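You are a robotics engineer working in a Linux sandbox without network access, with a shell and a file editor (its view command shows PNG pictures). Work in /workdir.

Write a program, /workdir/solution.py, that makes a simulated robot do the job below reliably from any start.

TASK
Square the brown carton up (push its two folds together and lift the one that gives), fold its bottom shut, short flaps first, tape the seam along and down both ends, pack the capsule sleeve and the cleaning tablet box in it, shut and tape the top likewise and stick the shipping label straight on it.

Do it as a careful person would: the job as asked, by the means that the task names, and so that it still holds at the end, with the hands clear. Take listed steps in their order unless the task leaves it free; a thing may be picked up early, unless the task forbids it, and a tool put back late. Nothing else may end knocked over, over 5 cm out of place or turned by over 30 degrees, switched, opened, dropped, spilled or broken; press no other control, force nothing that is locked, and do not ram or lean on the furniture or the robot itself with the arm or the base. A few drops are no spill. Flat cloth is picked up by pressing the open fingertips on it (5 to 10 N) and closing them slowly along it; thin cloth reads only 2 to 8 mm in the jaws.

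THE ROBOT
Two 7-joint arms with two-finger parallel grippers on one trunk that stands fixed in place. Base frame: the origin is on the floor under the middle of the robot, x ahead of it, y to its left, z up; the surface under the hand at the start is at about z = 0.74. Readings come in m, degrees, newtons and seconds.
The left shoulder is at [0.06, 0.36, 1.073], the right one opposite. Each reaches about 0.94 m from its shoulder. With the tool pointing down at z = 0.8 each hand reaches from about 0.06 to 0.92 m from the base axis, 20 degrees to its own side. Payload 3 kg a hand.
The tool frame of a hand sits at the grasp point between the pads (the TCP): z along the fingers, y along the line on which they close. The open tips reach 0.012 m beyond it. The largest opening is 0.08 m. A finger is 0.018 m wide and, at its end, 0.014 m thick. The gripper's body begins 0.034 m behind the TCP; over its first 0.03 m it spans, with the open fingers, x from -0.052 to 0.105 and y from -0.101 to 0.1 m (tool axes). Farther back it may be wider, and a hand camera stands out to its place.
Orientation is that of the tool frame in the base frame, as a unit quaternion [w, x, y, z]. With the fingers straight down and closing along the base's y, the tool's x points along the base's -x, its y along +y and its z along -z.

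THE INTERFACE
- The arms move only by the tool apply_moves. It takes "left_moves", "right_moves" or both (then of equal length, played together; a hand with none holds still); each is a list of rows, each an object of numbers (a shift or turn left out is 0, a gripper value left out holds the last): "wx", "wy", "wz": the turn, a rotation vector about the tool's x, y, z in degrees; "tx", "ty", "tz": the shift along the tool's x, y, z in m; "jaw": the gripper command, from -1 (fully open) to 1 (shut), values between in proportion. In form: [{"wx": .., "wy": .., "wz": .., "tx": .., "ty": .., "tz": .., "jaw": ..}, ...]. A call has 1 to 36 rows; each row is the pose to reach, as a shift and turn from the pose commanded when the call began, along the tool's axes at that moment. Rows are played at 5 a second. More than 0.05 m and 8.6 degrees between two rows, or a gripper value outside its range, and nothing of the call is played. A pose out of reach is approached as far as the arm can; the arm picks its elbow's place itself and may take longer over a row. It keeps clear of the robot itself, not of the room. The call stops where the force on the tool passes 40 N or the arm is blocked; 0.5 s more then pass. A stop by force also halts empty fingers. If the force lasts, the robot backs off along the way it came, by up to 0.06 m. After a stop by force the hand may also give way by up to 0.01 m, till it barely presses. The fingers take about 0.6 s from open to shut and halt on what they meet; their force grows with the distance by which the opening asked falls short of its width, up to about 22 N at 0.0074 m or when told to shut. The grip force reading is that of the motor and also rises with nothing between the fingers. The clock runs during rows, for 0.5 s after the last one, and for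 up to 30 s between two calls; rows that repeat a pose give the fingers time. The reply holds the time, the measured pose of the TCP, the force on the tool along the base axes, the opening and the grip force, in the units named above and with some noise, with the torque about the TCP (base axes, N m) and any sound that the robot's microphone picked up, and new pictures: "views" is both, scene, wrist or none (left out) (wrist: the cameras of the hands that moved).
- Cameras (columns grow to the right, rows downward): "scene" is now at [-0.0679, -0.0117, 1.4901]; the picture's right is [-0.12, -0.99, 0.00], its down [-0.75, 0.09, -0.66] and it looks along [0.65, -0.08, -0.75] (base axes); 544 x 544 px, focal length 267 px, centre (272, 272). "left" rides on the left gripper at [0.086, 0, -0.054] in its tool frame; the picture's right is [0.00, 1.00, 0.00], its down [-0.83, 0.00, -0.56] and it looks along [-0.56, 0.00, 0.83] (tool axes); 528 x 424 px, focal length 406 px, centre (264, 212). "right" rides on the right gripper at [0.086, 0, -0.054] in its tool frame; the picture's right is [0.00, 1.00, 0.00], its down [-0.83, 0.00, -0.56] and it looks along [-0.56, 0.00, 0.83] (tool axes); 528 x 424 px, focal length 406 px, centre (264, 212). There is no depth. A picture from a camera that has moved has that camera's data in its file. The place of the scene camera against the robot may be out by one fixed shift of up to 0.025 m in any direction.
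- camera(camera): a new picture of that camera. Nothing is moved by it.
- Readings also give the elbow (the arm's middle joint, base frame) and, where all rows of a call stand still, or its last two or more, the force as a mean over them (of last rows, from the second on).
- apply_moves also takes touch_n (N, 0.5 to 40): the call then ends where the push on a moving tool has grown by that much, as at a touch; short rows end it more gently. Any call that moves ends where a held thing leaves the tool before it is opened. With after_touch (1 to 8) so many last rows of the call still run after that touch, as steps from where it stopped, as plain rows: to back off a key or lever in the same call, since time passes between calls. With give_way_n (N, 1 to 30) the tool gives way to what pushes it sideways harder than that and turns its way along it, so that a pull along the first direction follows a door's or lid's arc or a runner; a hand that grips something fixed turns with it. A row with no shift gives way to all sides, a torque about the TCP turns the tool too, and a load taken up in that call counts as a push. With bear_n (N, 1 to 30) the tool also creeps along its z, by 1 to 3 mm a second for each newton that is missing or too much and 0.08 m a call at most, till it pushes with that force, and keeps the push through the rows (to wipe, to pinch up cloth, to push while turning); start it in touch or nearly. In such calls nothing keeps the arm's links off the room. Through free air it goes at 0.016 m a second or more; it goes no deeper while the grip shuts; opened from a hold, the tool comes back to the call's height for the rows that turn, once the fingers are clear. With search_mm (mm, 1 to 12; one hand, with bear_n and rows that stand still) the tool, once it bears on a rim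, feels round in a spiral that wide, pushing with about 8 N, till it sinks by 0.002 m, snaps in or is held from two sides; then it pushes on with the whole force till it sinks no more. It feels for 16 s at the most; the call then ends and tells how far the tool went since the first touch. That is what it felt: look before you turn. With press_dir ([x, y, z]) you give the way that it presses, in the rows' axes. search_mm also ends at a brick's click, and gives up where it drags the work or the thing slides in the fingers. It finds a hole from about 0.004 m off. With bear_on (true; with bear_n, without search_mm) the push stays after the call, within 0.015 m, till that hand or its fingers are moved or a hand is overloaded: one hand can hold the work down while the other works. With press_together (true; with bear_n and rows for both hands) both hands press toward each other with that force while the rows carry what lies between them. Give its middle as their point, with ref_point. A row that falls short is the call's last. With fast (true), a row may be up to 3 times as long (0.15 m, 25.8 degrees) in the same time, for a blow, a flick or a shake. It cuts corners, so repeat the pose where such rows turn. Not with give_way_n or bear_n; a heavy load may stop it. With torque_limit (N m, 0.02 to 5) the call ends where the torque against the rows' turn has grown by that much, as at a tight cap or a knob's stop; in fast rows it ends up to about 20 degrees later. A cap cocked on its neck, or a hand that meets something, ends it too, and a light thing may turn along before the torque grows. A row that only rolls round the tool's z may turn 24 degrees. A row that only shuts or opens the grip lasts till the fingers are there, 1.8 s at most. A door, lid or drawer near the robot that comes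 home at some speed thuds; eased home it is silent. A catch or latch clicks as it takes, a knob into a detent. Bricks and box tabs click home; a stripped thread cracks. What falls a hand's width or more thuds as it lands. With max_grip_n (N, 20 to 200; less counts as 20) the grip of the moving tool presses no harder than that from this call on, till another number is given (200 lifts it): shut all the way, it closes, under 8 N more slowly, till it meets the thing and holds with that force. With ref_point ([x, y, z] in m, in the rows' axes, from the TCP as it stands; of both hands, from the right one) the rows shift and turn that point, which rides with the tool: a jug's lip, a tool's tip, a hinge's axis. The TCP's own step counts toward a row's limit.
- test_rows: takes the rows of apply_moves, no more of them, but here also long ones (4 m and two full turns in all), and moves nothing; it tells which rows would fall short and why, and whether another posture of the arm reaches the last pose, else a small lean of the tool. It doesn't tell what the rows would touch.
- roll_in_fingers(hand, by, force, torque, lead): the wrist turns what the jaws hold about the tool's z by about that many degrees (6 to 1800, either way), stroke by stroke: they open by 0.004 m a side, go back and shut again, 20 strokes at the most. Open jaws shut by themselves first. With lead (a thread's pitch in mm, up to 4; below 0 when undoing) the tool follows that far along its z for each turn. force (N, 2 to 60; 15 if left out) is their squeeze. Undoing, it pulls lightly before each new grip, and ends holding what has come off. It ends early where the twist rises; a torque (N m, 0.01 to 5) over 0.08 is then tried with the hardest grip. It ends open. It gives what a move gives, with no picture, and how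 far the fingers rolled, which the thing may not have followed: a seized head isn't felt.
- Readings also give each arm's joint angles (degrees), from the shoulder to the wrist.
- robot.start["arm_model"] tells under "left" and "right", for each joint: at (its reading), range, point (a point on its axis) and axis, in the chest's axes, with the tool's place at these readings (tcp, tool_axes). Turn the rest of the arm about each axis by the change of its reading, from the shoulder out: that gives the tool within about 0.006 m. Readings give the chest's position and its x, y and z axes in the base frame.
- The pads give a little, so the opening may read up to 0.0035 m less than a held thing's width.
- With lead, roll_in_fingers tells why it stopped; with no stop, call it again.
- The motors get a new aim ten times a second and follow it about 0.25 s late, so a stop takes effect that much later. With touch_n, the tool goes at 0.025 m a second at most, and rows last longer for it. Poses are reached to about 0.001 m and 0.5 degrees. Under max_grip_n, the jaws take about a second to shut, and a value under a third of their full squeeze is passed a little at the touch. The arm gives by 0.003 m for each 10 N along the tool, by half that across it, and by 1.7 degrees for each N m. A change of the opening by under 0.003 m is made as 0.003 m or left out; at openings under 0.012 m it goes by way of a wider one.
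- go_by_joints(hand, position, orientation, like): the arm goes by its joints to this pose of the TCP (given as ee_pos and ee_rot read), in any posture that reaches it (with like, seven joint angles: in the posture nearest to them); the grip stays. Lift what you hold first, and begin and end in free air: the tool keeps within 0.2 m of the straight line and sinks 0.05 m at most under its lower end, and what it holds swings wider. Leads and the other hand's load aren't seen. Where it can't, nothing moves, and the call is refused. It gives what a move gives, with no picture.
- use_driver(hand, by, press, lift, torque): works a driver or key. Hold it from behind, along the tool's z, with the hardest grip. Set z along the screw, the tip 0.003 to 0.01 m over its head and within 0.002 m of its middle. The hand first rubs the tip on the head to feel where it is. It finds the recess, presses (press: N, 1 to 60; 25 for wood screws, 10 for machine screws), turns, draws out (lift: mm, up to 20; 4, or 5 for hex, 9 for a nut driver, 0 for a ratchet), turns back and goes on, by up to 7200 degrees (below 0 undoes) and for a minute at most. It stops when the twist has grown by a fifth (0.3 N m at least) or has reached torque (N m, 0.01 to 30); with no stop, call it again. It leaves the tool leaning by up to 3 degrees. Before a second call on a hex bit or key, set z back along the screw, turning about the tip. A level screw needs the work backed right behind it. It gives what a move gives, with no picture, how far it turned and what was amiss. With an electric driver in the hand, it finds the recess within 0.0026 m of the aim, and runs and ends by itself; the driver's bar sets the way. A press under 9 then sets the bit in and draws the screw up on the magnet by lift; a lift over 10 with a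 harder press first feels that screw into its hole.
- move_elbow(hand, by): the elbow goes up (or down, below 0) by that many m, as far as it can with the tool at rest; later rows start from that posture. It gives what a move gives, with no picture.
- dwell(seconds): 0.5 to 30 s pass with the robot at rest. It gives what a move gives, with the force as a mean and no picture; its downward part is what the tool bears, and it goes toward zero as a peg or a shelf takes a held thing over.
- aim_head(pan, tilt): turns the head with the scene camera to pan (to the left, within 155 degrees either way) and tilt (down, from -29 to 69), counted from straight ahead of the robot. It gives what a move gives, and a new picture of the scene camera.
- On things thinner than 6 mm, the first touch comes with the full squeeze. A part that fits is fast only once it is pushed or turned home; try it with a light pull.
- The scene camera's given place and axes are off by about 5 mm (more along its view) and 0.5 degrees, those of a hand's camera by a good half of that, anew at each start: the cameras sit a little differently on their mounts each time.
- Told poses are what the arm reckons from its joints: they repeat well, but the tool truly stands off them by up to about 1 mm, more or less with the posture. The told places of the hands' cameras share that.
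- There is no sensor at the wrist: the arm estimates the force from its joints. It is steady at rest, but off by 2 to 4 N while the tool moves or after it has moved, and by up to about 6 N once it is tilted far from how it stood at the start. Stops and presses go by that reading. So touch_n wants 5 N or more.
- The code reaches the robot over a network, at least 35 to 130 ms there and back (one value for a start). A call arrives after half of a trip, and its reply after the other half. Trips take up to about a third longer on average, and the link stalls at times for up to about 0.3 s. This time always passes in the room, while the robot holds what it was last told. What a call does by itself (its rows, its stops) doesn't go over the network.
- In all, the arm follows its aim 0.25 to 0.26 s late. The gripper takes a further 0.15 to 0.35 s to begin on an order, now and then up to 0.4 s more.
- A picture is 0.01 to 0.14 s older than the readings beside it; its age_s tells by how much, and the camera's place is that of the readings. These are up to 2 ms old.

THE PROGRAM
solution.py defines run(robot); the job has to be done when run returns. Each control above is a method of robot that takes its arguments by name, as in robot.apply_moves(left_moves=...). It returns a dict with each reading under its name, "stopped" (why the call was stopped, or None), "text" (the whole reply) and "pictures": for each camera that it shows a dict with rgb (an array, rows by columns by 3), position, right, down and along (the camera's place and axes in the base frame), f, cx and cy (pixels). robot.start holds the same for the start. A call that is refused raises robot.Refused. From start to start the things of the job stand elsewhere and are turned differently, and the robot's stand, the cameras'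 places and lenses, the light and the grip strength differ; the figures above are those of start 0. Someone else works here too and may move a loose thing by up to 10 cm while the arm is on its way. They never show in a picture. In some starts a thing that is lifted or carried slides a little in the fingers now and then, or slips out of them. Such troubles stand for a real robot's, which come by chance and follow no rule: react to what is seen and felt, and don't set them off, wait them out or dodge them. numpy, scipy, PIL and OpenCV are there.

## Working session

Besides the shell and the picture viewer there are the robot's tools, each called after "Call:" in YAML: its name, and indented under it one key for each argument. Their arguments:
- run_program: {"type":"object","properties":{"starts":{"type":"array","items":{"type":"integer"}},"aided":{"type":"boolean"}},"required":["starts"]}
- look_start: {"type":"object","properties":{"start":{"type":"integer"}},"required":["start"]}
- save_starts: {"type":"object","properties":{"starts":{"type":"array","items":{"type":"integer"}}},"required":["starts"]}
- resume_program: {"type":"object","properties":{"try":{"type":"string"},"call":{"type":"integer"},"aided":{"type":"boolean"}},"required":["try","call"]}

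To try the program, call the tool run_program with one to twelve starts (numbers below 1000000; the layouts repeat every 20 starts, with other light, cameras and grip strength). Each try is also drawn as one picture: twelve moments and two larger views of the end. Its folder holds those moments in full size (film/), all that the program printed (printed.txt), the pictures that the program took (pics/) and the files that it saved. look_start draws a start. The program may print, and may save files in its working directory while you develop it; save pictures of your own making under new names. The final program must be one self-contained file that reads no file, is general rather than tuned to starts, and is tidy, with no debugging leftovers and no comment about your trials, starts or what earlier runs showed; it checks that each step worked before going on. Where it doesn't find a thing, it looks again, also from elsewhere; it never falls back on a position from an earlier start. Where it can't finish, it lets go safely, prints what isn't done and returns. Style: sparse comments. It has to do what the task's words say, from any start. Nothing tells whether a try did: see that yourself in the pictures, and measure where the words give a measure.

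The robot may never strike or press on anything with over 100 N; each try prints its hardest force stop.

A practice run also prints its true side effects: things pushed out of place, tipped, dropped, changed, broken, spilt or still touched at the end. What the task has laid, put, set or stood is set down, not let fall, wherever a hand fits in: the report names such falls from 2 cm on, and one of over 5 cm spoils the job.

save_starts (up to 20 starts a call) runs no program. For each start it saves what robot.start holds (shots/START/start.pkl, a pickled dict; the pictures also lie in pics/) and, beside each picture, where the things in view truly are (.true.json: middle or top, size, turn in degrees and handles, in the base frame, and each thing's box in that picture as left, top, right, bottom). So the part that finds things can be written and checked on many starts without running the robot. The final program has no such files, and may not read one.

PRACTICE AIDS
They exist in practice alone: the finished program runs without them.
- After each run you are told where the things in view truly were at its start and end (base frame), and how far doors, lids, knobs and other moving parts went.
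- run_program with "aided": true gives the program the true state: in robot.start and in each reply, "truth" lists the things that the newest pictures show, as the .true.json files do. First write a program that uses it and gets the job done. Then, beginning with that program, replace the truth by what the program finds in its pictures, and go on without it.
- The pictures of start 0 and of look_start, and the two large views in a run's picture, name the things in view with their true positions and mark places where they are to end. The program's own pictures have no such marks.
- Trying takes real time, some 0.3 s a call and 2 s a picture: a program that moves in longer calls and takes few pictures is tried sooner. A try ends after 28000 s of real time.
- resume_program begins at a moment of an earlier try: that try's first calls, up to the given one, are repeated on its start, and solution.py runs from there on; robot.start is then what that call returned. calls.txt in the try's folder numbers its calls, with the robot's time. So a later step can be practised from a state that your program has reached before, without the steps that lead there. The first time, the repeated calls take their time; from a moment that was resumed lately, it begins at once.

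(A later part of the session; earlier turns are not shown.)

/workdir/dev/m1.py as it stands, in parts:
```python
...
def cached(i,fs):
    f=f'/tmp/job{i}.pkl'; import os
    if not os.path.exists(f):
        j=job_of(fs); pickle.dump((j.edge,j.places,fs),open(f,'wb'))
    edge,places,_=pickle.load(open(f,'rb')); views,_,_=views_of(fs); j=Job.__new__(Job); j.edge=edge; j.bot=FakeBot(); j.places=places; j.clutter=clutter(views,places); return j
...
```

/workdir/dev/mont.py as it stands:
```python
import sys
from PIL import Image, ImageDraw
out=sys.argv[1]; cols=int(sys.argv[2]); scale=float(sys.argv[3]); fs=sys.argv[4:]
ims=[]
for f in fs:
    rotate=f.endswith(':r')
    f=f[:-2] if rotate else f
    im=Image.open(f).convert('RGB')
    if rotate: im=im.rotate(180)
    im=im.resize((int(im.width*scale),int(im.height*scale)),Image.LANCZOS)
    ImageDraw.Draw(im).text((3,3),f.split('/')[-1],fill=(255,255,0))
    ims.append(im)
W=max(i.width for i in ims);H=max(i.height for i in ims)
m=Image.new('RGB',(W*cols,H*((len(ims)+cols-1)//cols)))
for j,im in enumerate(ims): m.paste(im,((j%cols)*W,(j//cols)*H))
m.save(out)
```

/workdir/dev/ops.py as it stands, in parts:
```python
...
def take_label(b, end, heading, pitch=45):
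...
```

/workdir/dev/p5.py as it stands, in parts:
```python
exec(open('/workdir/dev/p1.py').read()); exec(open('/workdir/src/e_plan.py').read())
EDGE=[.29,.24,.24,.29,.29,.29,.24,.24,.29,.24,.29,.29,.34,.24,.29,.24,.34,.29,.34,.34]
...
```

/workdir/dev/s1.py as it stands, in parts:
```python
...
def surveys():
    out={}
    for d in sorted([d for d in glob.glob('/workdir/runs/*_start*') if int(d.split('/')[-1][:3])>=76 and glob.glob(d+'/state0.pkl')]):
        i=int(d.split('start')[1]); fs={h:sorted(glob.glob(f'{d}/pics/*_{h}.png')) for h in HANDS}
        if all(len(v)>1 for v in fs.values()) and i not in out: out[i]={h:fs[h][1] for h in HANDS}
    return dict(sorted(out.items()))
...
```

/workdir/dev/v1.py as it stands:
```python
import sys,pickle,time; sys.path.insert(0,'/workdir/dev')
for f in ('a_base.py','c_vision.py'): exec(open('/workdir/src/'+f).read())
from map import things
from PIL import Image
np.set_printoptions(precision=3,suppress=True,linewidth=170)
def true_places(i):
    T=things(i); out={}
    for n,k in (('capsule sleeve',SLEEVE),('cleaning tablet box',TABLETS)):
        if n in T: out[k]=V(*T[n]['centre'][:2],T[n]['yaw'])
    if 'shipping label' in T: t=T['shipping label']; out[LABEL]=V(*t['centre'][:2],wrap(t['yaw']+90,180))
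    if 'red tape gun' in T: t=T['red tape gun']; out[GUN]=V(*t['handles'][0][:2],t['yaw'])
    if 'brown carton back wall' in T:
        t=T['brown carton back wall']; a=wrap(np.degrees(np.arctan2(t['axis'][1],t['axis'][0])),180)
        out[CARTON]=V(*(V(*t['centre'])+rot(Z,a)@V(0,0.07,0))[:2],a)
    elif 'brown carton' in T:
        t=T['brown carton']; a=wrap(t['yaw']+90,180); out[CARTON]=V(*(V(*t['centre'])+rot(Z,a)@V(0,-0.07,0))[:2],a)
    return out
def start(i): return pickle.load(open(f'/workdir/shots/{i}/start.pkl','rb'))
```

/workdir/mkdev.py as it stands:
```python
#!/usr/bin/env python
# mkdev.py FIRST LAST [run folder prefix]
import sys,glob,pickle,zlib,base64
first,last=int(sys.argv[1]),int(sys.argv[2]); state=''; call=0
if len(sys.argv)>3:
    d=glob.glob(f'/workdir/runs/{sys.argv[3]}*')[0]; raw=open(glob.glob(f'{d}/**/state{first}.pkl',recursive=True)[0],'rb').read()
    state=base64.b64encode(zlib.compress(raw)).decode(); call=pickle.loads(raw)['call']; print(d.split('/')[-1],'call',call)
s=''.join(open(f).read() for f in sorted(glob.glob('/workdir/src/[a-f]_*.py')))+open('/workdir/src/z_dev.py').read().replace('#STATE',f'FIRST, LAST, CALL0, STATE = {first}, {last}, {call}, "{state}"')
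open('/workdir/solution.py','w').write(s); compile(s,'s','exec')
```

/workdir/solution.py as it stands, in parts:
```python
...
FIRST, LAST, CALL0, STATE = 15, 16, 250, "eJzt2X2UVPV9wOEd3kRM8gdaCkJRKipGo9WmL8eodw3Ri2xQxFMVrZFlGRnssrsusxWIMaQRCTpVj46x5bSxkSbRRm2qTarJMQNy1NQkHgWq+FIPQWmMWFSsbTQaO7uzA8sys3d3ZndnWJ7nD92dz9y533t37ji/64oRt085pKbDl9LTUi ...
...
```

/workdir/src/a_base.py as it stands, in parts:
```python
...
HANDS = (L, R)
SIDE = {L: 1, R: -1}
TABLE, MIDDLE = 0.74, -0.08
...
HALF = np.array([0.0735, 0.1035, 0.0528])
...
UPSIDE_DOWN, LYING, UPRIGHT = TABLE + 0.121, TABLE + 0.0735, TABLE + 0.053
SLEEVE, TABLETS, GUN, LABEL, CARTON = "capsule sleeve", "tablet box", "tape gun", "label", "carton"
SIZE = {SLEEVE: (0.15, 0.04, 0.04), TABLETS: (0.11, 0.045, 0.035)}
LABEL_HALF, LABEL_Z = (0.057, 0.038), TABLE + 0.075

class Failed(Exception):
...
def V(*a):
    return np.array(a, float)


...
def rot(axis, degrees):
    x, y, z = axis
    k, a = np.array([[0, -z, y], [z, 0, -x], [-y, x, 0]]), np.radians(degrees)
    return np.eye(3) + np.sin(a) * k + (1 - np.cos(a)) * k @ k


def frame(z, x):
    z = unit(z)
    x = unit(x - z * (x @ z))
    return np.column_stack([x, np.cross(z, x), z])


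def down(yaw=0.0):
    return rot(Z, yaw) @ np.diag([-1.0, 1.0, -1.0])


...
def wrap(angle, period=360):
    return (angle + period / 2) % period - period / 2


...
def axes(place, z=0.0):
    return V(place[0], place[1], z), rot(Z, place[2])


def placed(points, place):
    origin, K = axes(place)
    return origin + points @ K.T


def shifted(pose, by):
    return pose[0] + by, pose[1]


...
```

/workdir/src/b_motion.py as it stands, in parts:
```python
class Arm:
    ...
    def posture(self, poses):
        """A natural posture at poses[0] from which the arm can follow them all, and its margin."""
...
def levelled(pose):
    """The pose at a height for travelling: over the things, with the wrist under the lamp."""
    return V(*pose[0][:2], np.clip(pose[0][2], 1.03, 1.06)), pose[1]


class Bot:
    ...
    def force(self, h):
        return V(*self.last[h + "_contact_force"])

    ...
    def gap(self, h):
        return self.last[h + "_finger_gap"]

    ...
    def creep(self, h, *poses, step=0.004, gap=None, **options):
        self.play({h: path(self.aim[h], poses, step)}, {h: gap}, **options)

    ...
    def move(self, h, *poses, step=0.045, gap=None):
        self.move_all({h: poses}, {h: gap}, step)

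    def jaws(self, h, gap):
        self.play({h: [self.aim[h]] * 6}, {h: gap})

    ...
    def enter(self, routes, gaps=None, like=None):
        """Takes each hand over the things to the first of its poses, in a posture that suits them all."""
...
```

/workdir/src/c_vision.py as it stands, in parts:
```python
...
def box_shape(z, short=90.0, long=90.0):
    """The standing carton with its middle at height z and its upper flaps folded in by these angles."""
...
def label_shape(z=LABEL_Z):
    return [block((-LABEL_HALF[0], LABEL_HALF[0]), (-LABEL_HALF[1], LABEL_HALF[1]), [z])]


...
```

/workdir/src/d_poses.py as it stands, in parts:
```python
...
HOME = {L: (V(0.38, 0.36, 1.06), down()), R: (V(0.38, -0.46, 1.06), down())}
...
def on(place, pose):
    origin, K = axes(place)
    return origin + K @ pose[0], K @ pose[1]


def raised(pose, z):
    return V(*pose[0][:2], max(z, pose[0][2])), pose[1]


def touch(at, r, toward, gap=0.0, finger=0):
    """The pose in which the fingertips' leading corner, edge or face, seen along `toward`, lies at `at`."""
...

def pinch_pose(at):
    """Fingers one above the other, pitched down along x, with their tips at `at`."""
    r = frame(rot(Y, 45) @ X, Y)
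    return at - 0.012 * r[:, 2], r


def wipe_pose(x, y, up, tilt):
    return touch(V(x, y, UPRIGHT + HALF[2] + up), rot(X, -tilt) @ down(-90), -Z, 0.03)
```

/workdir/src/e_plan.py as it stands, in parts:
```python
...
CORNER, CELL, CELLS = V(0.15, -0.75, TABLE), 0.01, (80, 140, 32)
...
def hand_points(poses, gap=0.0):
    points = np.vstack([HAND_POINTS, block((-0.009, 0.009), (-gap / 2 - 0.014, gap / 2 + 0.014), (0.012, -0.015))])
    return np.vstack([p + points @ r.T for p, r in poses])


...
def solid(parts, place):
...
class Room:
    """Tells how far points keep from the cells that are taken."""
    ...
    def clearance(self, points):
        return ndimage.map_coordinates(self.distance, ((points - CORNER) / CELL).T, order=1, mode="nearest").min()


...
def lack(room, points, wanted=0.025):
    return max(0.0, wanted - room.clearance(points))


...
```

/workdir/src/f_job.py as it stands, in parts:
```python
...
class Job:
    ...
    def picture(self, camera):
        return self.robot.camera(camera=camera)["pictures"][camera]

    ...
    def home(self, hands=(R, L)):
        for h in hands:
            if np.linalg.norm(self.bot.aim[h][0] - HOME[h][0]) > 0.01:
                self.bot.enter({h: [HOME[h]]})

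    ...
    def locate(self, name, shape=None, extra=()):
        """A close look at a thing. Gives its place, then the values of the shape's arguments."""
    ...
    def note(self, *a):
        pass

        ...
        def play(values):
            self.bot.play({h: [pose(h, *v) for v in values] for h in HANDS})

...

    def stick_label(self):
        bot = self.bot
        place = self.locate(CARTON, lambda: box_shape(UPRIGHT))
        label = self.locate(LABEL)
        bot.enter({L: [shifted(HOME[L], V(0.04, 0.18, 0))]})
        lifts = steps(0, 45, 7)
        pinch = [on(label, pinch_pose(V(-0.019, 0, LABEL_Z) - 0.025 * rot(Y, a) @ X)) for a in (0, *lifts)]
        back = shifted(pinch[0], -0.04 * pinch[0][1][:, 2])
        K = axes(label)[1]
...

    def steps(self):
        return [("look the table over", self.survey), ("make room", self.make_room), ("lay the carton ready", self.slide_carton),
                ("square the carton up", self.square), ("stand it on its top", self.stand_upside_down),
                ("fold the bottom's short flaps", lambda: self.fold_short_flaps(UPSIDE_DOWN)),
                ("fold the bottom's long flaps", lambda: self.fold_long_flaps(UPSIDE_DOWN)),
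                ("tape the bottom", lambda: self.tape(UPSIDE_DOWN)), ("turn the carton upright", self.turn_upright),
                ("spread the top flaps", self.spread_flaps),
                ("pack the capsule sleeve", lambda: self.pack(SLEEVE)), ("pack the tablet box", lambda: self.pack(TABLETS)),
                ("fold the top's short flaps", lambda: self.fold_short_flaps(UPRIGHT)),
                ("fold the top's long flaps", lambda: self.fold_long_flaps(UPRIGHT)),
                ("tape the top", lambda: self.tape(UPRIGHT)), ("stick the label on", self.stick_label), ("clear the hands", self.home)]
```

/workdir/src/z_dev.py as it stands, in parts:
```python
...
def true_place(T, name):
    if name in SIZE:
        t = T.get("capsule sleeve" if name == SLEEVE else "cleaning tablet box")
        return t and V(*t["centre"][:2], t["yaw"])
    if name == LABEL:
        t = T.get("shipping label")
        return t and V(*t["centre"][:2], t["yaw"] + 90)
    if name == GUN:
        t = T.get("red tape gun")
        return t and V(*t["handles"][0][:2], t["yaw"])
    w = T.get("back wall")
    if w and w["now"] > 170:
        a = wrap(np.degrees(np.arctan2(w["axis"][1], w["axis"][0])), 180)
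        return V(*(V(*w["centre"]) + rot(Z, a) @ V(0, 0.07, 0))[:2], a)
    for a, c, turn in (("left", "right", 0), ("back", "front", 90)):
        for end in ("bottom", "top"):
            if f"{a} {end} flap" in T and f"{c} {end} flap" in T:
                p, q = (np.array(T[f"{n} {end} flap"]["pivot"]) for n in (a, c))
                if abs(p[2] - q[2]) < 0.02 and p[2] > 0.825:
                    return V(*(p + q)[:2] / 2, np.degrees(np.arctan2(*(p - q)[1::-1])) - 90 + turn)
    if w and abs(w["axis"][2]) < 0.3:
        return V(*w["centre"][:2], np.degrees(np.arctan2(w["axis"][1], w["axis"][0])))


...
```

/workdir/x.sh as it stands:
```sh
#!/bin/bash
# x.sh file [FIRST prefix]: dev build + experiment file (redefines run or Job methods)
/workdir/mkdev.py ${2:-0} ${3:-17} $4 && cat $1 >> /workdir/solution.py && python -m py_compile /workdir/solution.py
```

Call:
resume_program:
  try: "085_start11"
  call: 250
  aided: true

```text
start 11: the program ran to its end; ended at 762 s after 28 calls; force stops 0; side effects: order label is still touched; capsule sleeve was let fall 2 cm into its place; picture: runs/087_start11/film.png
truly, at the start (base frame, m): capsule sleeve middle [0.482, 0.165, 0.76], turned -106.0 degrees; brown carton inside top [0.4, -0.1, 0.813], turned -90.0 degrees; cleaning tablet box middle [0.633, -0.168, 0.757], turned 64.0 degrees; shipping label middle [0.595, 0.16, 0.815], turned -90.0 degrees; label feeder middle [0.621, 0.16, 0.777], turned -90.0 degrees; brown carton back top flap middle [0.531, -0.24, 0.751], turned to 0.0 degrees (shut 90.0, open 0.0); long dark post middle [0.615, 0.355, 0.832], turned -90.0 degrees; leaflet middle [0.819, -0.17, 0.873], turned -90.0 degrees; brown carton back wall middle [0.445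, -0.24, 0.751], turned to 178.0 degrees (shut 90.0, open 0.0); long dark post middle [0.615, 0.405, 0.832], turned -90.0 degrees; brown carton front top flap middle [0.531, -0.1, 0.742], turned to 0.0 degrees (shut 90.0, open 0.0); red tape gun middle [0.509, -0.476, 0.769], turned 10.0 degrees; brown carton left top flap middle [0.527, -0.07, 0.748], turned to 0.0 degrees (shut 90.0, open 0.0); brown carton back bottom flap middle [0.359, -0.24, 0.751], turned to 0.0 degrees (shut 90.0, open 0.0); brown carton left wall middle [0.445, -0.07, 0.748], turned to 2.0 degrees (shut 90.0, open 0.0); short pale post middle [0.615, 0.455, 0.818], turned -90.0 degrees
truly, at the end (base frame, m): brown carton middle [0.497, -0.138, 0.792], turned -93.0 degrees; shipping label middle [0.562, 0.159, 0.855], turned -90.0 degrees; label feeder middle [0.621, 0.16, 0.777], turned -90.0 degrees; long dark post middle [0.615, 0.355, 0.832], turned -90.0 degrees; brown carton left wall middle [0.43, -0.032, 0.792], turned to 89.8 degrees (shut 90.0, open 0.0); brass thumb nut middle [0.535, 0.36, 0.75], turned -90.0 degrees; long dark post middle [0.615, 0.405, 0.832], turned -90.0 degrees; small carafe middle [0.445, 0.615, 0.774], turned -90.0 degrees; brown carton front top flap middle [0.462, -0.136, 0.843], turned to 90.3 degrees (shut 90.0, open 0.0); short pale post middle [0.615, 0.505, 0.818], turned -90.0 degrees; post rack middle [0.615, 0.43, 0.758], turned -90.0 degrees; short pale post middle [0.615, 0.455, 0.818], turned -90.0 degrees; pale shelf middle [0.42, 0.47, 0.745], turned -90.0 degrees; brown carton back top flap middle [0.389, -0.132, 0.843], turned to 90.2 degrees (shut 90.0, open 0.0); slate tower foot middle [0.55, 0.66, 0.753], turned -90.0 degrees; brown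 carton back wall middle [0.354, -0.131, 0.792], turned to 90.2 degrees (shut 90.0, open 0.0)
truly, parts that move: brown carton back top flap turns from 90 (shut) to 0 (open) degrees: 0 at the start, -111.6 to 90.2 on the way, 90.2 at the end; brown carton back wall turns from 90 (shut) to 0 (open) degrees: 178 at the start, 48 to 178 on the way, 90.2 at the end; brown carton front top flap turns from 90 (shut) to 0 (open) degrees: 0 at the start, -111.5 to 90.3 on the way, 90.3 at the end; brown carton left top flap turns from 90 (shut) to 0 (open) degrees: 0 at the start, 0 to 135.7 on the way, 90 at the end; brown carton back bottom flap turns from 90 (shut) to 0 (open) degrees: 0 at the start, 0 to 90.4 on the way, 90 at the end; brown carton left wall turns from 90 (shut) to 0 (open) degrees: 2 at the start, 2 to 132 on the way, 89.8 at the end; brown carton front bottom flap turns from 90 (shut) to 0 (open) degrees: 0 at the start, 0 to 90.4 on the way, 90 at the end; brown carton left bottom flap turns from 90 (shut) to 0 (open) degrees: 0 at the start, 0 to 150.4 on the way, 89.7 at the end
15 stick the label on t0 c250
  car 0.422 -0.128 [-2.6] m0.93 err -3 6 0.2 bb90 bt90 bw90 lb90 lt90 lw90
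  J l 60 3 -8 116 17 66 40 > 20 -4 -3 128 11 68 8 low 1.01 lamp 0.05
  lab 0.591 0.165 [0.] m0.91 err -4 5 0.0 
  J l 18 7 -4 114 11 72 6 > -22 -25 -4 146 -2 59 -25 low 1.01 lamp 0.03
  J r -22 -39 5 156 3 62 -20 > 22 -21 -22 156 -99 7 -176 low 0.98 lamp 0.95
at 0.0320 [-0.  0.  2.] [0.538 0.165 0.824] ([0.595, 0.16, 0.815], -90.0, 0, [0.076, 0.114, 0.0])
shut 0.0002 [-6.  1.  9.] [0.543 0.166 0.846] ([0.601, 0.161, 0.828], -90.0, 0, [0.076, 0.114, 0.0])
0.25 0.0002 [ 1.  1. -0.] [0.542 0.165 0.849] ([0.6, 0.16, 0.829], -90.0, 2, [0.076, 0.114, 0.0])
0.5 0.0002 [ 0.  0. -1.] [0.539 0.165 0.856] ([0.596, 0.16, 0.833], -90.0, 13, [0.076, 0.114, 0.0])
1 0.0002 [-1. -0. -1.] [0.531 0.165 0.871] ([0.586, 0.159, 0.84], -90.0, 26, [0.076, 0.114, 0.0])
1.5 0.0002 [ 0. -1.  0.] [0.523 0.165 0.886] ([0.575, 0.159, 0.848], -90.0, 36, [0.076, 0.114, 0.0])
2 0.0002 [ 0. -1. -1.] [0.516 0.165 0.901] ([0.562, 0.159, 0.855], -90.0, 47, [0.076, 0.114, 0.0])
```

```bash
cd /workdir && ls runs/087_start11/pics/*right.png | tail -8 && python dev/mont.py /tmp/a.png 3 0.8 $(ls runs/087_start11/pics/*right.png | tail -7 | head -6)
```

```text
runs/087_start11/pics/310_right.png
runs/087_start11/pics/313_right.png
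runs/087_start11/pics/315_right.png
runs/087_start11/pics/317_right.png
runs/087_start11/pics/319_right.png
runs/087_start11/pics/321_right.png
runs/087_start11/pics/323_right.png
```

View /tmp/a.png

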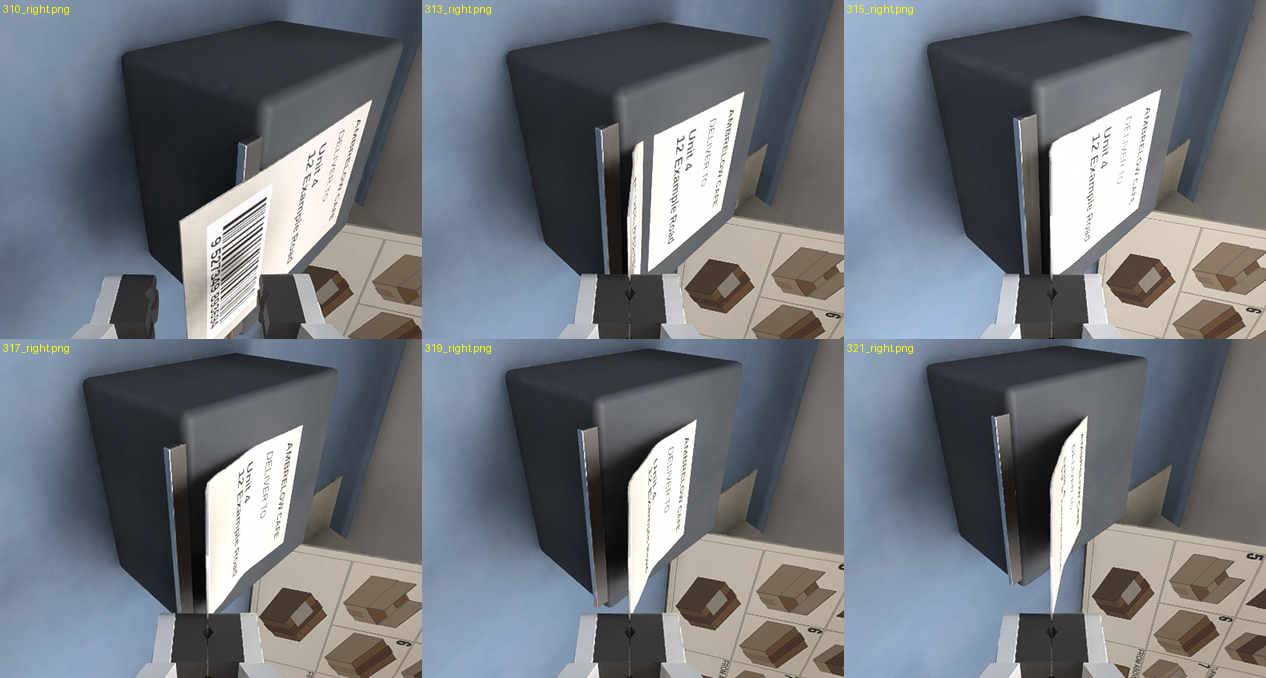

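```bash
cd /workdir
python - <<'EOF'
s=open('src/f_job.py').read()
a=s.index('    def stick_label(self):'); b=s.index('    def steps(self):')
s=s[:a]+'''    def take_label(self):
        bot, label = self.bot, self.locate(LABEL)
        bot.enter({L: [shifted(HOME[L], V(0.04, 0.18, 0))]})
        lifts, K = steps(0, 45, 7), axes(label)[1]
        pinch = [on(label, pinch_pose(V(-0.019, 0, LABEL_Z + 0.005 * a / 45) - 0.02 * rot(Y, a) @ X)) for a in (0, *lifts)]
        back = shifted(pinch[0], -0.04 * pinch[0][1][:, 2])
        bot.enter({R: [shifted(back, 0.04 * Z), pinch[0]]}, {R: 0.032})
        bot.move(R, back)
        bot.move(R, pinch[0], step=0.01)
        bot.play({R: pinch[1:] + pinch[-1:] * 5}, {R: [*np.interp(lifts, (0, 45), (0.032, 0.016))] + [0.0] * 5})
        self.note("shut", bot.gap(R), bot.force(R))
        bot.creep(R, shifted(pinch[-1], K @ V(-0.03, 0, 0.06)))
        bot.move(R, shifted(pinch[-1], K @ V(-0.03, 0, 0.16)), step=0.012)
        self.note("pinched", bot.gap(R))

    def stick_label(self):
        bot, x = self.bot, -0.03
        place = self.locate(CARTON, lambda: box_shape(UPRIGHT))
        self.take_label()

        def lay(back, up):
            return on(place, on((x, LABEL_HALF[0], 90), pinch_pose(V(-back, 0, UPRIGHT + HALF[2] + up))))

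        bot.move(R, lay(0.06, 0.15), lay(0.058, 0.1), step=0.025)
        bot.enter({L: [on(place, wipe_pose(x, y, up, 22)) for y, up in ((0.11, 0.12), (0.035, 0), (-0.05, 0))]}, {L: 0.03})
        bot.creep(R, *(lay(*v) for v in ((0.058, 0.085), (0.063, 0.075), (0.08, 0.055), (0.091, 0.035), (0.094, 0.02))))
        self.note("laid")
        bot.move(L, on(place, wipe_pose(x, 0.02, 0.02, 22)), gap=0.03)
        bot.creep(L, on(place, wipe_pose(x, 0.02, -0.004, 22)))
        self.note("pressed", bot.force(L))
        bot.jaws(R, 0.012)
        bot.creep(R, shifted(bot.aim[R], -0.03 * axes(place)[1] @ Y), step=0.002)
        self.note("freed", bot.force(L))
        bot.move(R, shifted(bot.aim[R], axes(place)[1] @ V(0, -0.12, 0.1)))
        for y in (0.02, 0.047, 0.0, -0.02, -0.047):
            bot.creep(L, *(on(place, wipe_pose(x, y, up, 22)) for up in (0.006, -0.004, -0.004, 0.006)))
        self.note("dabbed")
        bot.move(L, raised(bot.aim[L], 1.0))

'''+s[b:]
open('src/f_job.py','w').write(s)
EOF
cat > dev/e1.py <<'EOF'

_note = Job.note
def note2(self, tag, *a):
    _note(self, tag, *a)
    if tag in ("shut", "pinched", "laid", "pressed", "freed", "dabbed"):
        self.picture(R); self.picture(L); self.picture("scene"); t = self.robot.T.get("shipping label")
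        print("     ", t and (t["centre"], t["yaw"], t["tilt"]))
Job.note = note2
_home = Job.steps
def steps2(self):
    s = _home(self)
    s[16] = ("look", lambda: (self.locate(CARTON, lambda: box_shape(UPRIGHT)), self.home()))
    return s
Job.steps = steps2
EOF
./x.sh dev/e1.py 15 17 085_start11
```

```text
085_start11 call 250
```

Call:
resume_program:
  try: "085_start11"
  call: 250
  aided: true

```text
start 11: the program ran to its end; ended at 785 s after 40 calls; force stops 0; side effects: order label is still touched; capsule sleeve was let fall 2 cm into its place; picture: runs/088_start11/film.png
truly, at the start (base frame, m): capsule sleeve middle [0.482, 0.165, 0.76], turned -106.0 degrees; brown carton inside top [0.4, -0.1, 0.813], turned -90.0 degrees; cleaning tablet box middle [0.633, -0.168, 0.757], turned 64.0 degrees; shipping label middle [0.595, 0.16, 0.815], turned -90.0 degrees; label feeder middle [0.621, 0.16, 0.777], turned -90.0 degrees; brown carton back top flap middle [0.531, -0.24, 0.751], turned to 0.0 degrees (shut 90.0, open 0.0); long dark post middle [0.615, 0.355, 0.832], turned -90.0 degrees; leaflet middle [0.819, -0.17, 0.873], turned -90.0 degrees; brown carton back wall middle [0.445, -0.24, 0.751], turned to 178.0 degrees (shut 90.0, open 0.0); long dark post middle [0.615, 0.405, 0.832], turned -90.0 degrees; brown carton front top flap middle [0.531, -0.1, 0.742], turned to 0.0 degrees (shut 90.0, open 0.0); red tape gun middle [0.509, -0.476, 0.769], turned 10.0 degrees; brown carton left top flap middle [0.527, -0.07, 0.748], turned to 0.0 degrees (shut 90.0, open 0.0); brown carton back bottom flap middle [0.359, -0.24, 0.751], turned to 0.0 degrees (shut 90.0, open 0.0); brown carton left wall middle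 [0.445, -0.07, 0.748], turned to 2.0 degrees (shut 90.0, open 0.0); short pale post middle [0.615, 0.455, 0.818], turned -90.0 degrees
truly, at the end (base frame, m): cleaning tablet box middle [0.396, -0.14, 0.765], turned -83.0 degrees; shipping label middle [0.398, -0.127, 0.845], turned -3.0 degrees; brown carton back top flap middle [0.389, -0.133, 0.843], turned to 90.2 degrees (shut 90.0, open 0.0); brown carton left top flap middle [0.428, -0.069, 0.839], turned to 90.0 degrees (shut 90.0, open 0.0); brown carton front top flap middle [0.461, -0.137, 0.843], turned to 90.3 degrees (shut 90.0, open 0.0); brown carton back wall middle [0.353, -0.131, 0.792], turned to 90.2 degrees (shut 90.0, open 0.0); brown carton right top flap middle [0.422, -0.201, 0.839], turned to 90.0 degrees (shut 90.0, open 0.0); brown carton left wall middle [0.43, -0.033, 0.792], turned to 89.8 degrees (shut 90.0, open 0.0); brown carton right wall middle [0.42, -0.237, 0.792], turned to 89.8 degrees (shut 90.0, open 0.0); red tape gun middle [0.515, -0.477, 0.769], turned 10.0 degrees; label feeder middle [0.621, 0.16, 0.777], turned -90.0 degrees; leaflet middle [0.819, -0.17, 0.873], turned -90.0 degrees
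truly, parts that move: brown carton back top flap turns from 90 (shut) to 0 (open) degrees: 0 at the start, 0 to 90.2 on the way, 90.2 at the end; brown carton back wall turns from 90 (shut) to 0 (open) degrees: 178 at the start, 90.2 to 178 on the way, 90.2 at the end; brown carton front top flap turns from 90 (shut) to 0 (open) degrees: 0 at the start, 0 to 90.3 on the way, 90.3 at the end; brown carton left top flap turns from 90 (shut) to 0 (open) degrees: 0 at the start, 0 to 90 on the way, 90 at the end; brown carton back bottom flap turns from 90 (shut) to 0 (open) degrees: 0 at the start, 0 to 0 on the way, 0 at the end; brown carton left wall turns from 90 (shut) to 0 (open) degrees: 2 at the start, 2 to 89.8 on the way, 89.8 at the end; brown carton right top flap turns from 90 (shut) to 0 (open) degrees: 90 at the start, 90 to 90 on the way, 90 at the end; brown carton right wall turns from 90 (shut) to 0 (open) degrees: 89.8 at the start, 89.8 to 89.8 on the way, 89.8 at the end
15 stick the label on t0 c250
  car 0.422 -0.129 [-2.6] m0.93 err -3 5 0.2 bt90 bw90 lt90 lw90
  J l 59 3 -8 116 18 66 40 > 18 -4 -2 128 11 68 8 low 1.01 lamp 0.05
  lab 0.590 0.165 [0.3] m0.91 err -5 5 0.3 
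  J r -22 -38 5 156 3 63 -20 > 21 -21 -22 155 -100 6 -175 low 0.98 lamp 0.95
  shut 0.0004 [-1 -1  0]
      ([0.6, 0.16, 0.829], -90.0, 0)
  pinched 0.0004
      ([0.553, 0.16, 0.957], -90.0, 55)
  laid
      ([0.398, -0.121, 0.859], -3.0, 2)
  pressed [-3  2 10]
      ([0.398, -0.121, 0.859], -3.0, 1)
  freed [-3  2 10]
      ([0.398, -0.127, 0.845], -3.0, 1)
  ! 289 right hand out of reach, approached as far as the arm can: row 2 (row 2: joint 5, 6 at its end (1 is at the shoulder); short by 0.007 m and 0.0 degrees)
FAILED [1318, 1203, 228, 225, 215] ['stick_label', 'move', 'move_all', 'play'] the right arm fell short
[(array([ 0.393, -0.111,  0.86 ]), [58.6, 21.0, -2.2, 129.0, 49.9, 17.8, -82.1]), (array([ 0.386, -0.257,  0.92 ]), [-75.5, 39.3, 68.1, 138.5, -164.3, -32.9, -202.0])]
['time_s: 785.0', 'left_ee_pos: [0.3932, -0.1114, 0.86]']
```

```bash
cd /workdir/dev && cat > k.py <<'EOF'
from m1 import *
print(np.degrees(ARM[R].low).round(),np.degrees(ARM[R].high).round())
def pp(at,side,pitch=45):
    r=frame(rot(Y,pitch)@X,side*Y); return at-0.012*r[:,2],r
labs=[true_places(i).get(LABEL) for i in range(20)]
print([None if l is None else tuple(l.round(2)) for l in labs])
for h,side,head in ((R,1,90),(R,-1,90),(L,1,-90),(L,-1,-90)):
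    out=[]
    for lab in labs:
        if lab is None: continue
        P=[on(lab,pp(V(-0.067,0,LABEL_Z+0.068),side)),on(lab,pp(V(-0.067,0,LABEL_Z+0.028),side)),on(lab,pp(V(-0.039,0,LABEL_Z),side)),on(lab,pp(V(-0.06,0,LABEL_Z+0.18),side))]
        out.append(int(ARM[h].posture([levelled(P[0]),*P])[1]))
    print(h,side,'pick',out)
    for x in (-0.03,0.03):
      out=[]
      for bench in (V(.42,-.05,-5),V(.43,-.11,4),V(.425,-.135,-3),V(.43,-.17,-5),V(.44,-.17,6),V(.46,-.17,-8)):
        lay=lambda back,up: on(bench,on((x,0.057*np.sign(head),head),pp(V(-back,0,UPRIGHT+HALF[2]+up),side)))
        q,m=ARM[h].posture([lay(0.06,0.15),lay(0.058,0.085),lay(0.094,0.02),lay(0.124,0.02),lay(0.17,0.12)]); out.append(int(m))
      print('   lay',x,out,np.degrees(q).round())
EOF
python k.py
```

```text
[-164.  -99. -164.    6. -164.  -33. -209.] [164.  99. 164. 174. 164. 179. 119.]
[(np.float64(0.53), np.float64(0.16), np.float64(-14.0)), (np.float64(0.47), np.float64(0.31), np.float64(-6.0)), (np.float64(0.43), np.float64(0.18), np.float64(-30.0)), (np.float64(0.63), np.float64(0.25), np.float64(19.0)), (np.float64(0.6), np.float64(0.17), np.float64(-25.0)), (np.float64(0.68), np.float64(0.18), np.float64(-12.0)), (np.float64(0.42), np.float64(0.27), np.float64(-39.0)), (np.float64(0.42), np.float64(0.2), np.float64(-12.0)), (np.float64(0.58), np.float64(0.3), np.float64(-5.0)), (np.float64(0.55), np.float64(0.21), np.float64(0.0)), (np.float64(0.6), np.float64(0.21), np.float64(0.0)), (np.float64(0.6), np.float64(0.16), np.float64(0.0)), (np.float64(0.66), np.float64(0.23), np.float64(-33.0)), (np.float64(0.52), np.float64(0.18), np.float64(10.0)), (np.float64(0.6), np.float64(0.21), np.float64(0.0)), (np.float64(0.49), np.float64(0.16), np.float64(25.0)), (np.float64(0.59), np.float64(0.27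), np.float64(-4.0)), (np.float64(0.7), np.float64(0.25), np.float64(28.0)), (np.float64(0.66), np.float64(0.19), np.float64(0.0)), (np.float64(0.54), np.float64(0.26), np.float64(33.0))]
right 1 pick [47, 40, 55, 16, 45, 32, -69, 52, 31, 38, 34, 36, -4, 37, 34, 32, 32, 1, 28, 15]
   lay -0.03 [8, 15, 8, 9, 17, 12] [ 16. -22.  -0. 158.  66.  45. -26.]
   lay 0.03 [18, 26, 19, 19, 28, 22] [ 13. -12.  -2. 148.  64.  47. -28.]
right -1 pick [58, 43, 55, 44, 46, 41, 19, 59, 34, 54, 50, 56, -10, 56, 50, 46, 40, 36, 45, 40]
   lay -0.03 [2, 9, 3, 3, 2, 6] [  74.  -45.  -64.  164.    6.   21. -166.]
   lay 0.03 [13, -54, 11, 13, -19, 13] [  83.  -37.  -71.  153.   18.   25. -177.]
left 1 pick [-2, -14, -14, 29, 2, 9, -2, -66, -16, 14, 19, 25, 1, 12, 19, 19, -20, 43, 24, 19]
   lay -0.03 [8, 7, 1, -20, 7, -42] [  46.   12.    5.  121.   69.   33. -193.]
   lay 0.03 [-13, 0, -13, -27, 0, -10] [  41.   18.    5.  112.   63.   37. -191.]
left -1 pick [0, -13, -7, 29, 7, 8, 0, -5, -7, 14, 17, 26, 32, 13, 17, 19, -19, 40, 24, 19]
   lay -0.03 [21, 24, 29, 35, 33, 40] [ 49.  12.   2. 121.  69.  33. -13.]
   lay 0.03 [31, 32, 38, 44, 39, 50] [ 45.  18.   1. 112.  65.  38. -11.]
```

```bash
cd /workdir && python - <<'EOF'
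s=open('src/d_poses.py').read()
a=s.index('def pinch_pose(at):')
s=s[:a]+'''def pinch_pose(at, side):
    """Fingers one above the other, pitched down along x, with their tips at `at` and the camera to that side."""
    r = frame(rot(Y, 45) @ X, side * Y)
    return at - 0.012 * r[:, 2], r


def peel_poses(label, side):
    """Up to the label's free end, bending it up as the fingers close, and off the feeder."""
    bent = [pinch_pose(V(-0.019, 0, LABEL_Z + 0.005 * a / 45) - 0.02 * rot(Y, a) @ X, side) for a in np.linspace(0, 45, 8)]
    before = [shifted(bent[0], V(-0.028, 0, up)) for up in (0.068, 0.028)]
    return [on(label, pose) for pose in before + bent + [shifted(bent[-1], V(-0.03, 0, up)) for up in (0.06, 0.16)]]


def lay_poses(h, side, carton):
    """The label's loose end touches down, the rest is drawn out flat, and the fingers slide off it."""
    far_end = (LABEL_ACROSS, -SIDE[h] * LABEL_HALF[0], -90 * SIDE[h])
    tips = ((0.06, 0.15), (0.058, 0.085), (0.063, 0.075), (0.078, 0.055), (0.088, 0.035), (0.09, 0.02), (0.12, 0.02), (0.14, 0.12))
    return [on(carton, on(far_end, pinch_pose(V(-back, 0, UPRIGHT + HALF[2] + up), side))) for back, up in tips]


def dab_pose(h, along, up):
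    s = SIDE[h]
    return touch(V(LABEL_ACROSS, s * along, UPRIGHT + HALF[2] + up), rot(X, -22 * s) @ down(-90 * s), -Z, 0.03)


'''
open('src/d_poses.py','w').write(s)
s=open('src/a_base.py').read()
s=s.replace('LABEL_HALF, LABEL_Z = (0.057, 0.038), TABLE + 0.075','LABEL_HALF, LABEL_Z, LABEL_ACROSS = (0.057, 0.038), TABLE + 0.075, 0.028')
s=s.replace('SIDE = {L: 1, R: -1}','SIDE, OTHER = {L: 1, R: -1}, {L: R, R: L}')
open('src/a_base.py','w').write(s)
s=open('src/e_plan.py').read()
s+='''def choose_peeling(label, carton, room, arms):
    """The hand that takes the label, and the side that its camera is on."""
    def rating(way):
        h, side = way
        peel = peel_poses(label, side)
        margin = min(arms[h].posture(poses)[1] for poses in ([levelled(peel[0]), *peel], lay_poses(h, side, carton)))
        return min(margin, 20) - 1500 * lack(room, hand_points(peel[1:3] + peel[-3:-2], 0.03), 0.015)

    return max(((R, 1), (L, -1), (R, -1), (L, 1)), key=rating)


'''
open('src/e_plan.py','w').write(s)
s=open('src/f_job.py').read()
a=s.index('    def take_label(self):'); b=s.index('    def steps(self):')
s=s[:a]+'''    def take_label(self):
        bot, label, place = self.bot, self.locate(LABEL), self.places[CARTON]
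        h, side = choose_peeling(label, place, self.room(GUN, extra=[solid(box_shape(UPRIGHT), place)]), bot.arms)
        self.note("peel", h, side)
        above, before, *bent, peeled, lifted = poses = peel_poses(label, side)
        bot.enter({OTHER[h]: [shifted(HOME[OTHER[h]], V(0.04, 0.18, 0) * (h == R))]})
        bot.enter({h: poses}, {h: 0.032})
        bot.move(h, before)
        bot.move(h, bent[0], step=0.01)
        bot.play({h: bent + bent[-1:] * 5}, {h: [*np.linspace(0.032, 0.016, len(bent))] + [0.0] * 5})
        self.note("shut", bot.gap(h), bot.force(h))
        bot.creep(h, peeled)
        bot.move(h, lifted, step=0.012)
        self.note("pinched", bot.gap(h))
        return h, side

    def stick_label(self):
        bot, place = self.bot, self.locate(CARTON, lambda: box_shape(UPRIGHT))
        h, side = self.take_label()
        *laying, free, away = poses = lay_poses(h, side, place)
        other = OTHER[h]

        def dab(along, *ups):
            return [on(place, dab_pose(other, along, up)) for up in ups]

        bot.enter({h: poses})
        bot.enter({other: dab(0.11, 0.12) + dab(0.035, 0) + dab(-0.05, 0)}, {other: 0.03})
        bot.creep(h, *laying)
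        self.note("laid")
        bot.move(other, *dab(0.02, 0.02))
        bot.creep(other, *dab(0.02, -0.004))
        self.note("pressed", bot.force(other))
        bot.jaws(h, 0.012)
        bot.creep(h, free, step=0.002)
        self.note("freed", bot.force(other))
        bot.move(h, away)
        self.home([h])
        for along in (0.02, 0.047, 0.0, -0.02, -0.047):
            bot.creep(other, *dab(along, 0.006, -0.004, -0.004, 0.006))
        self.note("dabbed")
        bot.move(other, raised(bot.aim[other], 1.0))
        self.places[LABEL] = V(*placed(LABEL_ACROSS * X, place)[:2], place[2] + 90)
        if abs(wrap(self.locate(LABEL, lambda: label_shape(UPRIGHT + HALF[2]))[2] - place[2] - 90)) > 8:
            raise Failed("the label is askew")

'''+s[b:]
open('src/f_job.py','w').write(s)
EOF
cd dev && cat > k.py <<'EOF'
from m1 import *
S=surveys()
for i in range(20):
    lab=true_places(i)[LABEL]
    for bench in (V(.42,-.05,-5),V(.43,-.16,4)):
        room=Room(solid(box_shape(UPRIGHT),bench), cached(i,S[i]).clutter if i in S and i<11 else np.zeros(CELLS,bool))
        h,side=choose_peeling(lab,bench,room,ARM); peel=peel_poses(lab,side)
        print(i,h[0],side,[int(ARM[h].posture(p)[1]) for p in ([levelled(peel[0]),*peel],lay_poses(h,side,bench))],int(1000*room.clearance(hand_points(peel[1:3]+peel[-3:-2],0.03))),end=' | ')
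    if i%2: print()
EOF
python k.py
```

```text
Traceback (most recent call last):
  File "/workdir/dev/k.py", line 6, in <module>
    room=Room(solid(box_shape(UPRIGHT),bench), cached(i,S[i]).clutter if i in S and i<11 else np.zeros(CELLS,bool))
                                               ~~~~~~^^^^^^^^
  File "/workdir/dev/m1.py", line 12, in cached
    edge,places,_=pickle.load(open(f,'rb')); views,_,_=views_of(fs); j=Job.__new__(Job); j.edge=edge; j.bot=FakeBot(); j.places=places; j.clutter=clutter(views,places); return j
                                                       ~~~~~~~~^^^^
  File "/workdir/dev/s1.py", line 15, in views_of
    for h in HANDS: lens[h].calibrate(P[h],0.08)
                    ~~~~~~~~~~~~~~~~~^^^^^^^^^^^
  File "<string>", line 89, in calibrate
  File "<string>", line 94, in find_shift
KeyError: 0
```

```bash
cd /workdir/dev && sed -i 's/lens\[h\].calibrate(P\[h\],0.08)/lens[h].find_shift([P[h]],0.08)/' s1.py && python k.py
```

```text
0 r 1 [47, 19] 74 | 0 r 1 [47, 25] 112 | 1 r 1 [40, 19] 72 | 1 r 1 [40, 25] 72 | 
2 r 1 [55, 19] 32 | 2 r 1 [55, 25] 32 | 3 l -1 [29, 32] 86 | 3 l -1 [29, 41] 168 | 
4 r 1 [45, 19] 106 | 4 r 1 [45, 25] 151 | 5 r 1 [32, 19] 45 | 5 r 1 [32, 25] 45 | 
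6 r -1 [19, 14] 76 | 6 l -1 [0, 41] 76 | 7 r 1 [52, 19] 108 | 7 r 1 [52, 25] 118 | 
8 r 1 [31, 19] 115 | 8 r 1 [31, 25] 115 | 9 r 1 [38, 19] 106 | 9 r 1 [38, 25] 114 | 
10 r 1 [34, 19] 108 | 10 r 1 [34, 25] 114 | 11 r 1 [36, 19] 58 | 11 r 1 [36, 25] 158 | 
12 l -1 [32, 32] 137 | 12 l -1 [32, 41] 233 | 13 r 1 [37, 19] 62 | 13 r 1 [37, 25] 169 | 
14 r 1 [34, 19] 108 | 14 r 1 [34, 25] 208 | 15 r 1 [32, 19] 17 | 15 r 1 [32, 25] 122 | 
16 r 1 [32, 19] 177 | 16 r 1 [32, 25] 277 | 17 l -1 [40, 32] 82 | 17 l -1 [40, 41] 180 | 
18 l -1 [24, 32] 66 | 18 r 1 [28, 25] 196 | 19 l -1 [19, 32] 63 | 19 l -1 [19, 41] 154 | 
```

```bash
cd /workdir && python - <<'EOF'
s=open('src/d_poses.py').read()
s=s.replace('''def pinch_pose(at, side):''','''def pinch_pose(at, side, pitch=45):''').replace('frame(rot(Y, 45) @ X, side * Y)','frame(rot(Y, pitch) @ X, side * Y)')
s=s.replace('def peel_poses(label, side):','def peel_poses(label, side, pitch):')
s=s.replace('''    bent = [pinch_pose(V(-0.019, 0, LABEL_Z + 0.005 * a / 45) - 0.02 * rot(Y, a) @ X, side) for a in np.linspace(0, 45, 8)]
    before = [shifted(bent[0], V(-0.028, 0, up)) for up in (0.068, 0.028)]
''','''    bent = [pinch_pose(V(-0.019, 0, LABEL_Z + 0.005 * k) - 0.02 * rot(Y, k * pitch) @ X, side, pitch) for k in np.linspace(0, 1, 8)]
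    before = [shifted(bent[0], up * Z - 0.04 * bent[0][1][:, 2]) for up in (0.04, 0)]
''')
open('src/d_poses.py','w').write(s)
s=open('src/e_plan.py').read()
a=s.index('def choose_peeling')
s=s[:a]+'''def choose_peeling(label, carton, room, arms):
    """The hand that takes the label, the side that its camera is on, and its pitch."""
    def rating(way):
        h, side, pitch = way
        peel = peel_poses(label, side, pitch)
        margin = min(arms[h].posture(poses)[1] for poses in ([levelled(peel[0]), *peel], lay_poses(h, side, carton)))
        return min(margin, 15) - 0.2 * pitch - 1500 * lack(room, hand_points(peel[1:3] + peel[-3:-2], 0.045), 0.02)

    return max(((h, -SIDE[h], pitch) for h in (R, L) for pitch in (45, 58)), key=rating)


'''
open('src/e_plan.py','w').write(s)
s=open('src/f_job.py').read()
s=s.replace('h, side = choose_peeling','h, side, pitch = choose_peeling').replace('self.note("peel", h, side)','self.note("peel", h, pitch)').replace('peel_poses(label, side)','peel_poses(label, side, pitch)')
s=s.replace('bot.enter({h: poses}, {h: 0.032})','bot.enter({h: poses}, {h: 0.045})').replace('np.linspace(0.032, 0.016, len(bent))','np.linspace(0.045, 0.014, len(bent))')
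open('src/f_job.py','w').write(s)
EOF
cd dev && cat > k.py <<'EOF'
from m1 import *
S=surveys()
for i in range(20):
    lab=true_places(i)[LABEL]
    for bench in (V(.42,-.05,-5),V(.43,-.16,4)):
        room=Room(solid(box_shape(UPRIGHT),bench), cached(i,S[i]).clutter if i in S and i<11 else np.zeros(CELLS,bool))
        h,side,pitch=choose_peeling(lab,bench,room,ARM); peel=peel_poses(lab,side,pitch)
        print(i,h[0],pitch,[int(ARM[h].posture(p)[1]) for p in ([levelled(peel[0]),*peel],lay_poses(h,side,bench))],int(1000*room.clearance(hand_points(peel[1:3]+peel[-3:-2],0.03))),end=' | ')
    if i%2: print()
EOF
python k.py
```

```text
0 r 45 [47, 19] 74 | 0 r 45 [47, 25] 112 | 1 r 45 [40, 19] 72 | 1 r 45 [40, 25] 72 | 
2 r 45 [55, 19] 32 | 2 r 45 [55, 25] 32 | 3 r 45 [16, 19] 103 | 3 r 45 [16, 25] 147 | 
4 r 45 [45, 19] 106 | 4 r 45 [45, 25] 151 | 5 r 45 [32, 19] 45 | 5 r 45 [32, 25] 45 | 
6 r 45 [19, 19] 27 | 6 r 45 [19, 25] 27 | 7 r 45 [52, 19] 108 | 7 r 45 [52, 25] 118 | 
8 r 45 [31, 19] 115 | 8 r 45 [31, 25] 115 | 9 r 45 [38, 19] 106 | 9 r 45 [38, 25] 114 | 
10 r 45 [34, 19] 108 | 10 r 45 [34, 25] 114 | 11 r 45 [36, 19] 58 | 11 r 45 [36, 25] 158 | 
12 l 45 [32, 32] 137 | 12 l 45 [32, 41] 233 | 13 r 45 [37, 19] 62 | 13 r 45 [37, 25] 169 | 
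14 r 45 [34, 19] 108 | 14 r 45 [34, 25] 208 | 15 r 45 [32, 19] 17 | 15 r 45 [32, 25] 122 | 
16 r 45 [32, 19] 177 | 16 r 45 [32, 25] 277 | 17 l 45 [40, 32] 82 | 17 l 45 [40, 41] 180 | 
18 r 45 [28, 19] 104 | 18 r 45 [28, 25] 196 | 19 r 45 [15, 19] 63 | 19 r 45 [15, 25] 181 | 
```

```bash
cd /workdir && python - <<'EOF'
s=open('src/d_poses.py').read()
s=s.replace('def pinch_pose(at, side, pitch=45):','def pinch_pose(h, at, pitch=45):').replace('with their tips at `at` and the camera to that side.','with their tips at `at`.').replace('side * Y)\n    return at - 0.012','-SIDE[h] * Y)\n    return at - 0.012')
s=s.replace('def peel_poses(label, side, pitch):','def peel_poses(h, label, pitch):').replace('[pinch_pose(V(-0.019','[pinch_pose(h, V(-0.019').replace('@ X, side, pitch)','@ X, pitch)')
s=s.replace('def lay_poses(h, side, carton):','def lay_poses(h, carton):').replace('pinch_pose(V(-back, 0, UPRIGHT + HALF[2] + up), side)','pinch_pose(h, V(-back, 0, UPRIGHT + HALF[2] + up))')
open('src/d_poses.py','w').write(s)
s=open('src/e_plan.py').read()
s=s.replace('"""The hand that takes the label, the side that its camera is on, and its pitch."""','"""The hand that takes the label, and its pitch."""')
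s=s.replace('h, side, pitch = way','h, pitch = way').replace('peel_poses(label, side, pitch)','peel_poses(h, label, pitch)').replace('lay_poses(h, side, carton)','lay_poses(h, carton)')
s=s.replace('max(((h, -SIDE[h], pitch) for h in (R, L) for pitch in (45, 58)), key=rating)','max(itertools.product((R, L), (45, 58)), key=rating)')
open('src/e_plan.py','w').write(s)
s=open('src/f_job.py').read()
s=s.replace('h, side, pitch = choose_peeling','h, pitch = choose_peeling').replace('peel_poses(label, side, pitch)','peel_poses(h, label, pitch)').replace('return h, side','return h').replace('h, side = self.take_label()','h = self.take_label()').replace('lay_poses(h, side, place)','lay_poses(h, place)')
open('src/f_job.py','w').write(s)
s=open('src/z_dev.py').read()
s=s.replace('return t and V(*t["centre"][:2], t["yaw"] + 90)','return t and V(*t["centre"][:2], t["yaw"] + 90)')
open('src/z_dev.py','w').write(s)
EOF
cat > dev/e1.py <<'EOF'

_note = Job.note
def note2(self, tag, *a):
    _note(self, tag, *a)
    if tag in ("laid", "freed", "dabbed"):
        self.picture(R); self.picture(L); t = self.robot.T.get("shipping label")
        print("     ", t and (t["centre"], t["yaw"], t["tilt"]))
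Job.note = note2
EOF
./x.sh dev/e1.py 15 17 085_start11
```

```text
085_start11 call 250
```

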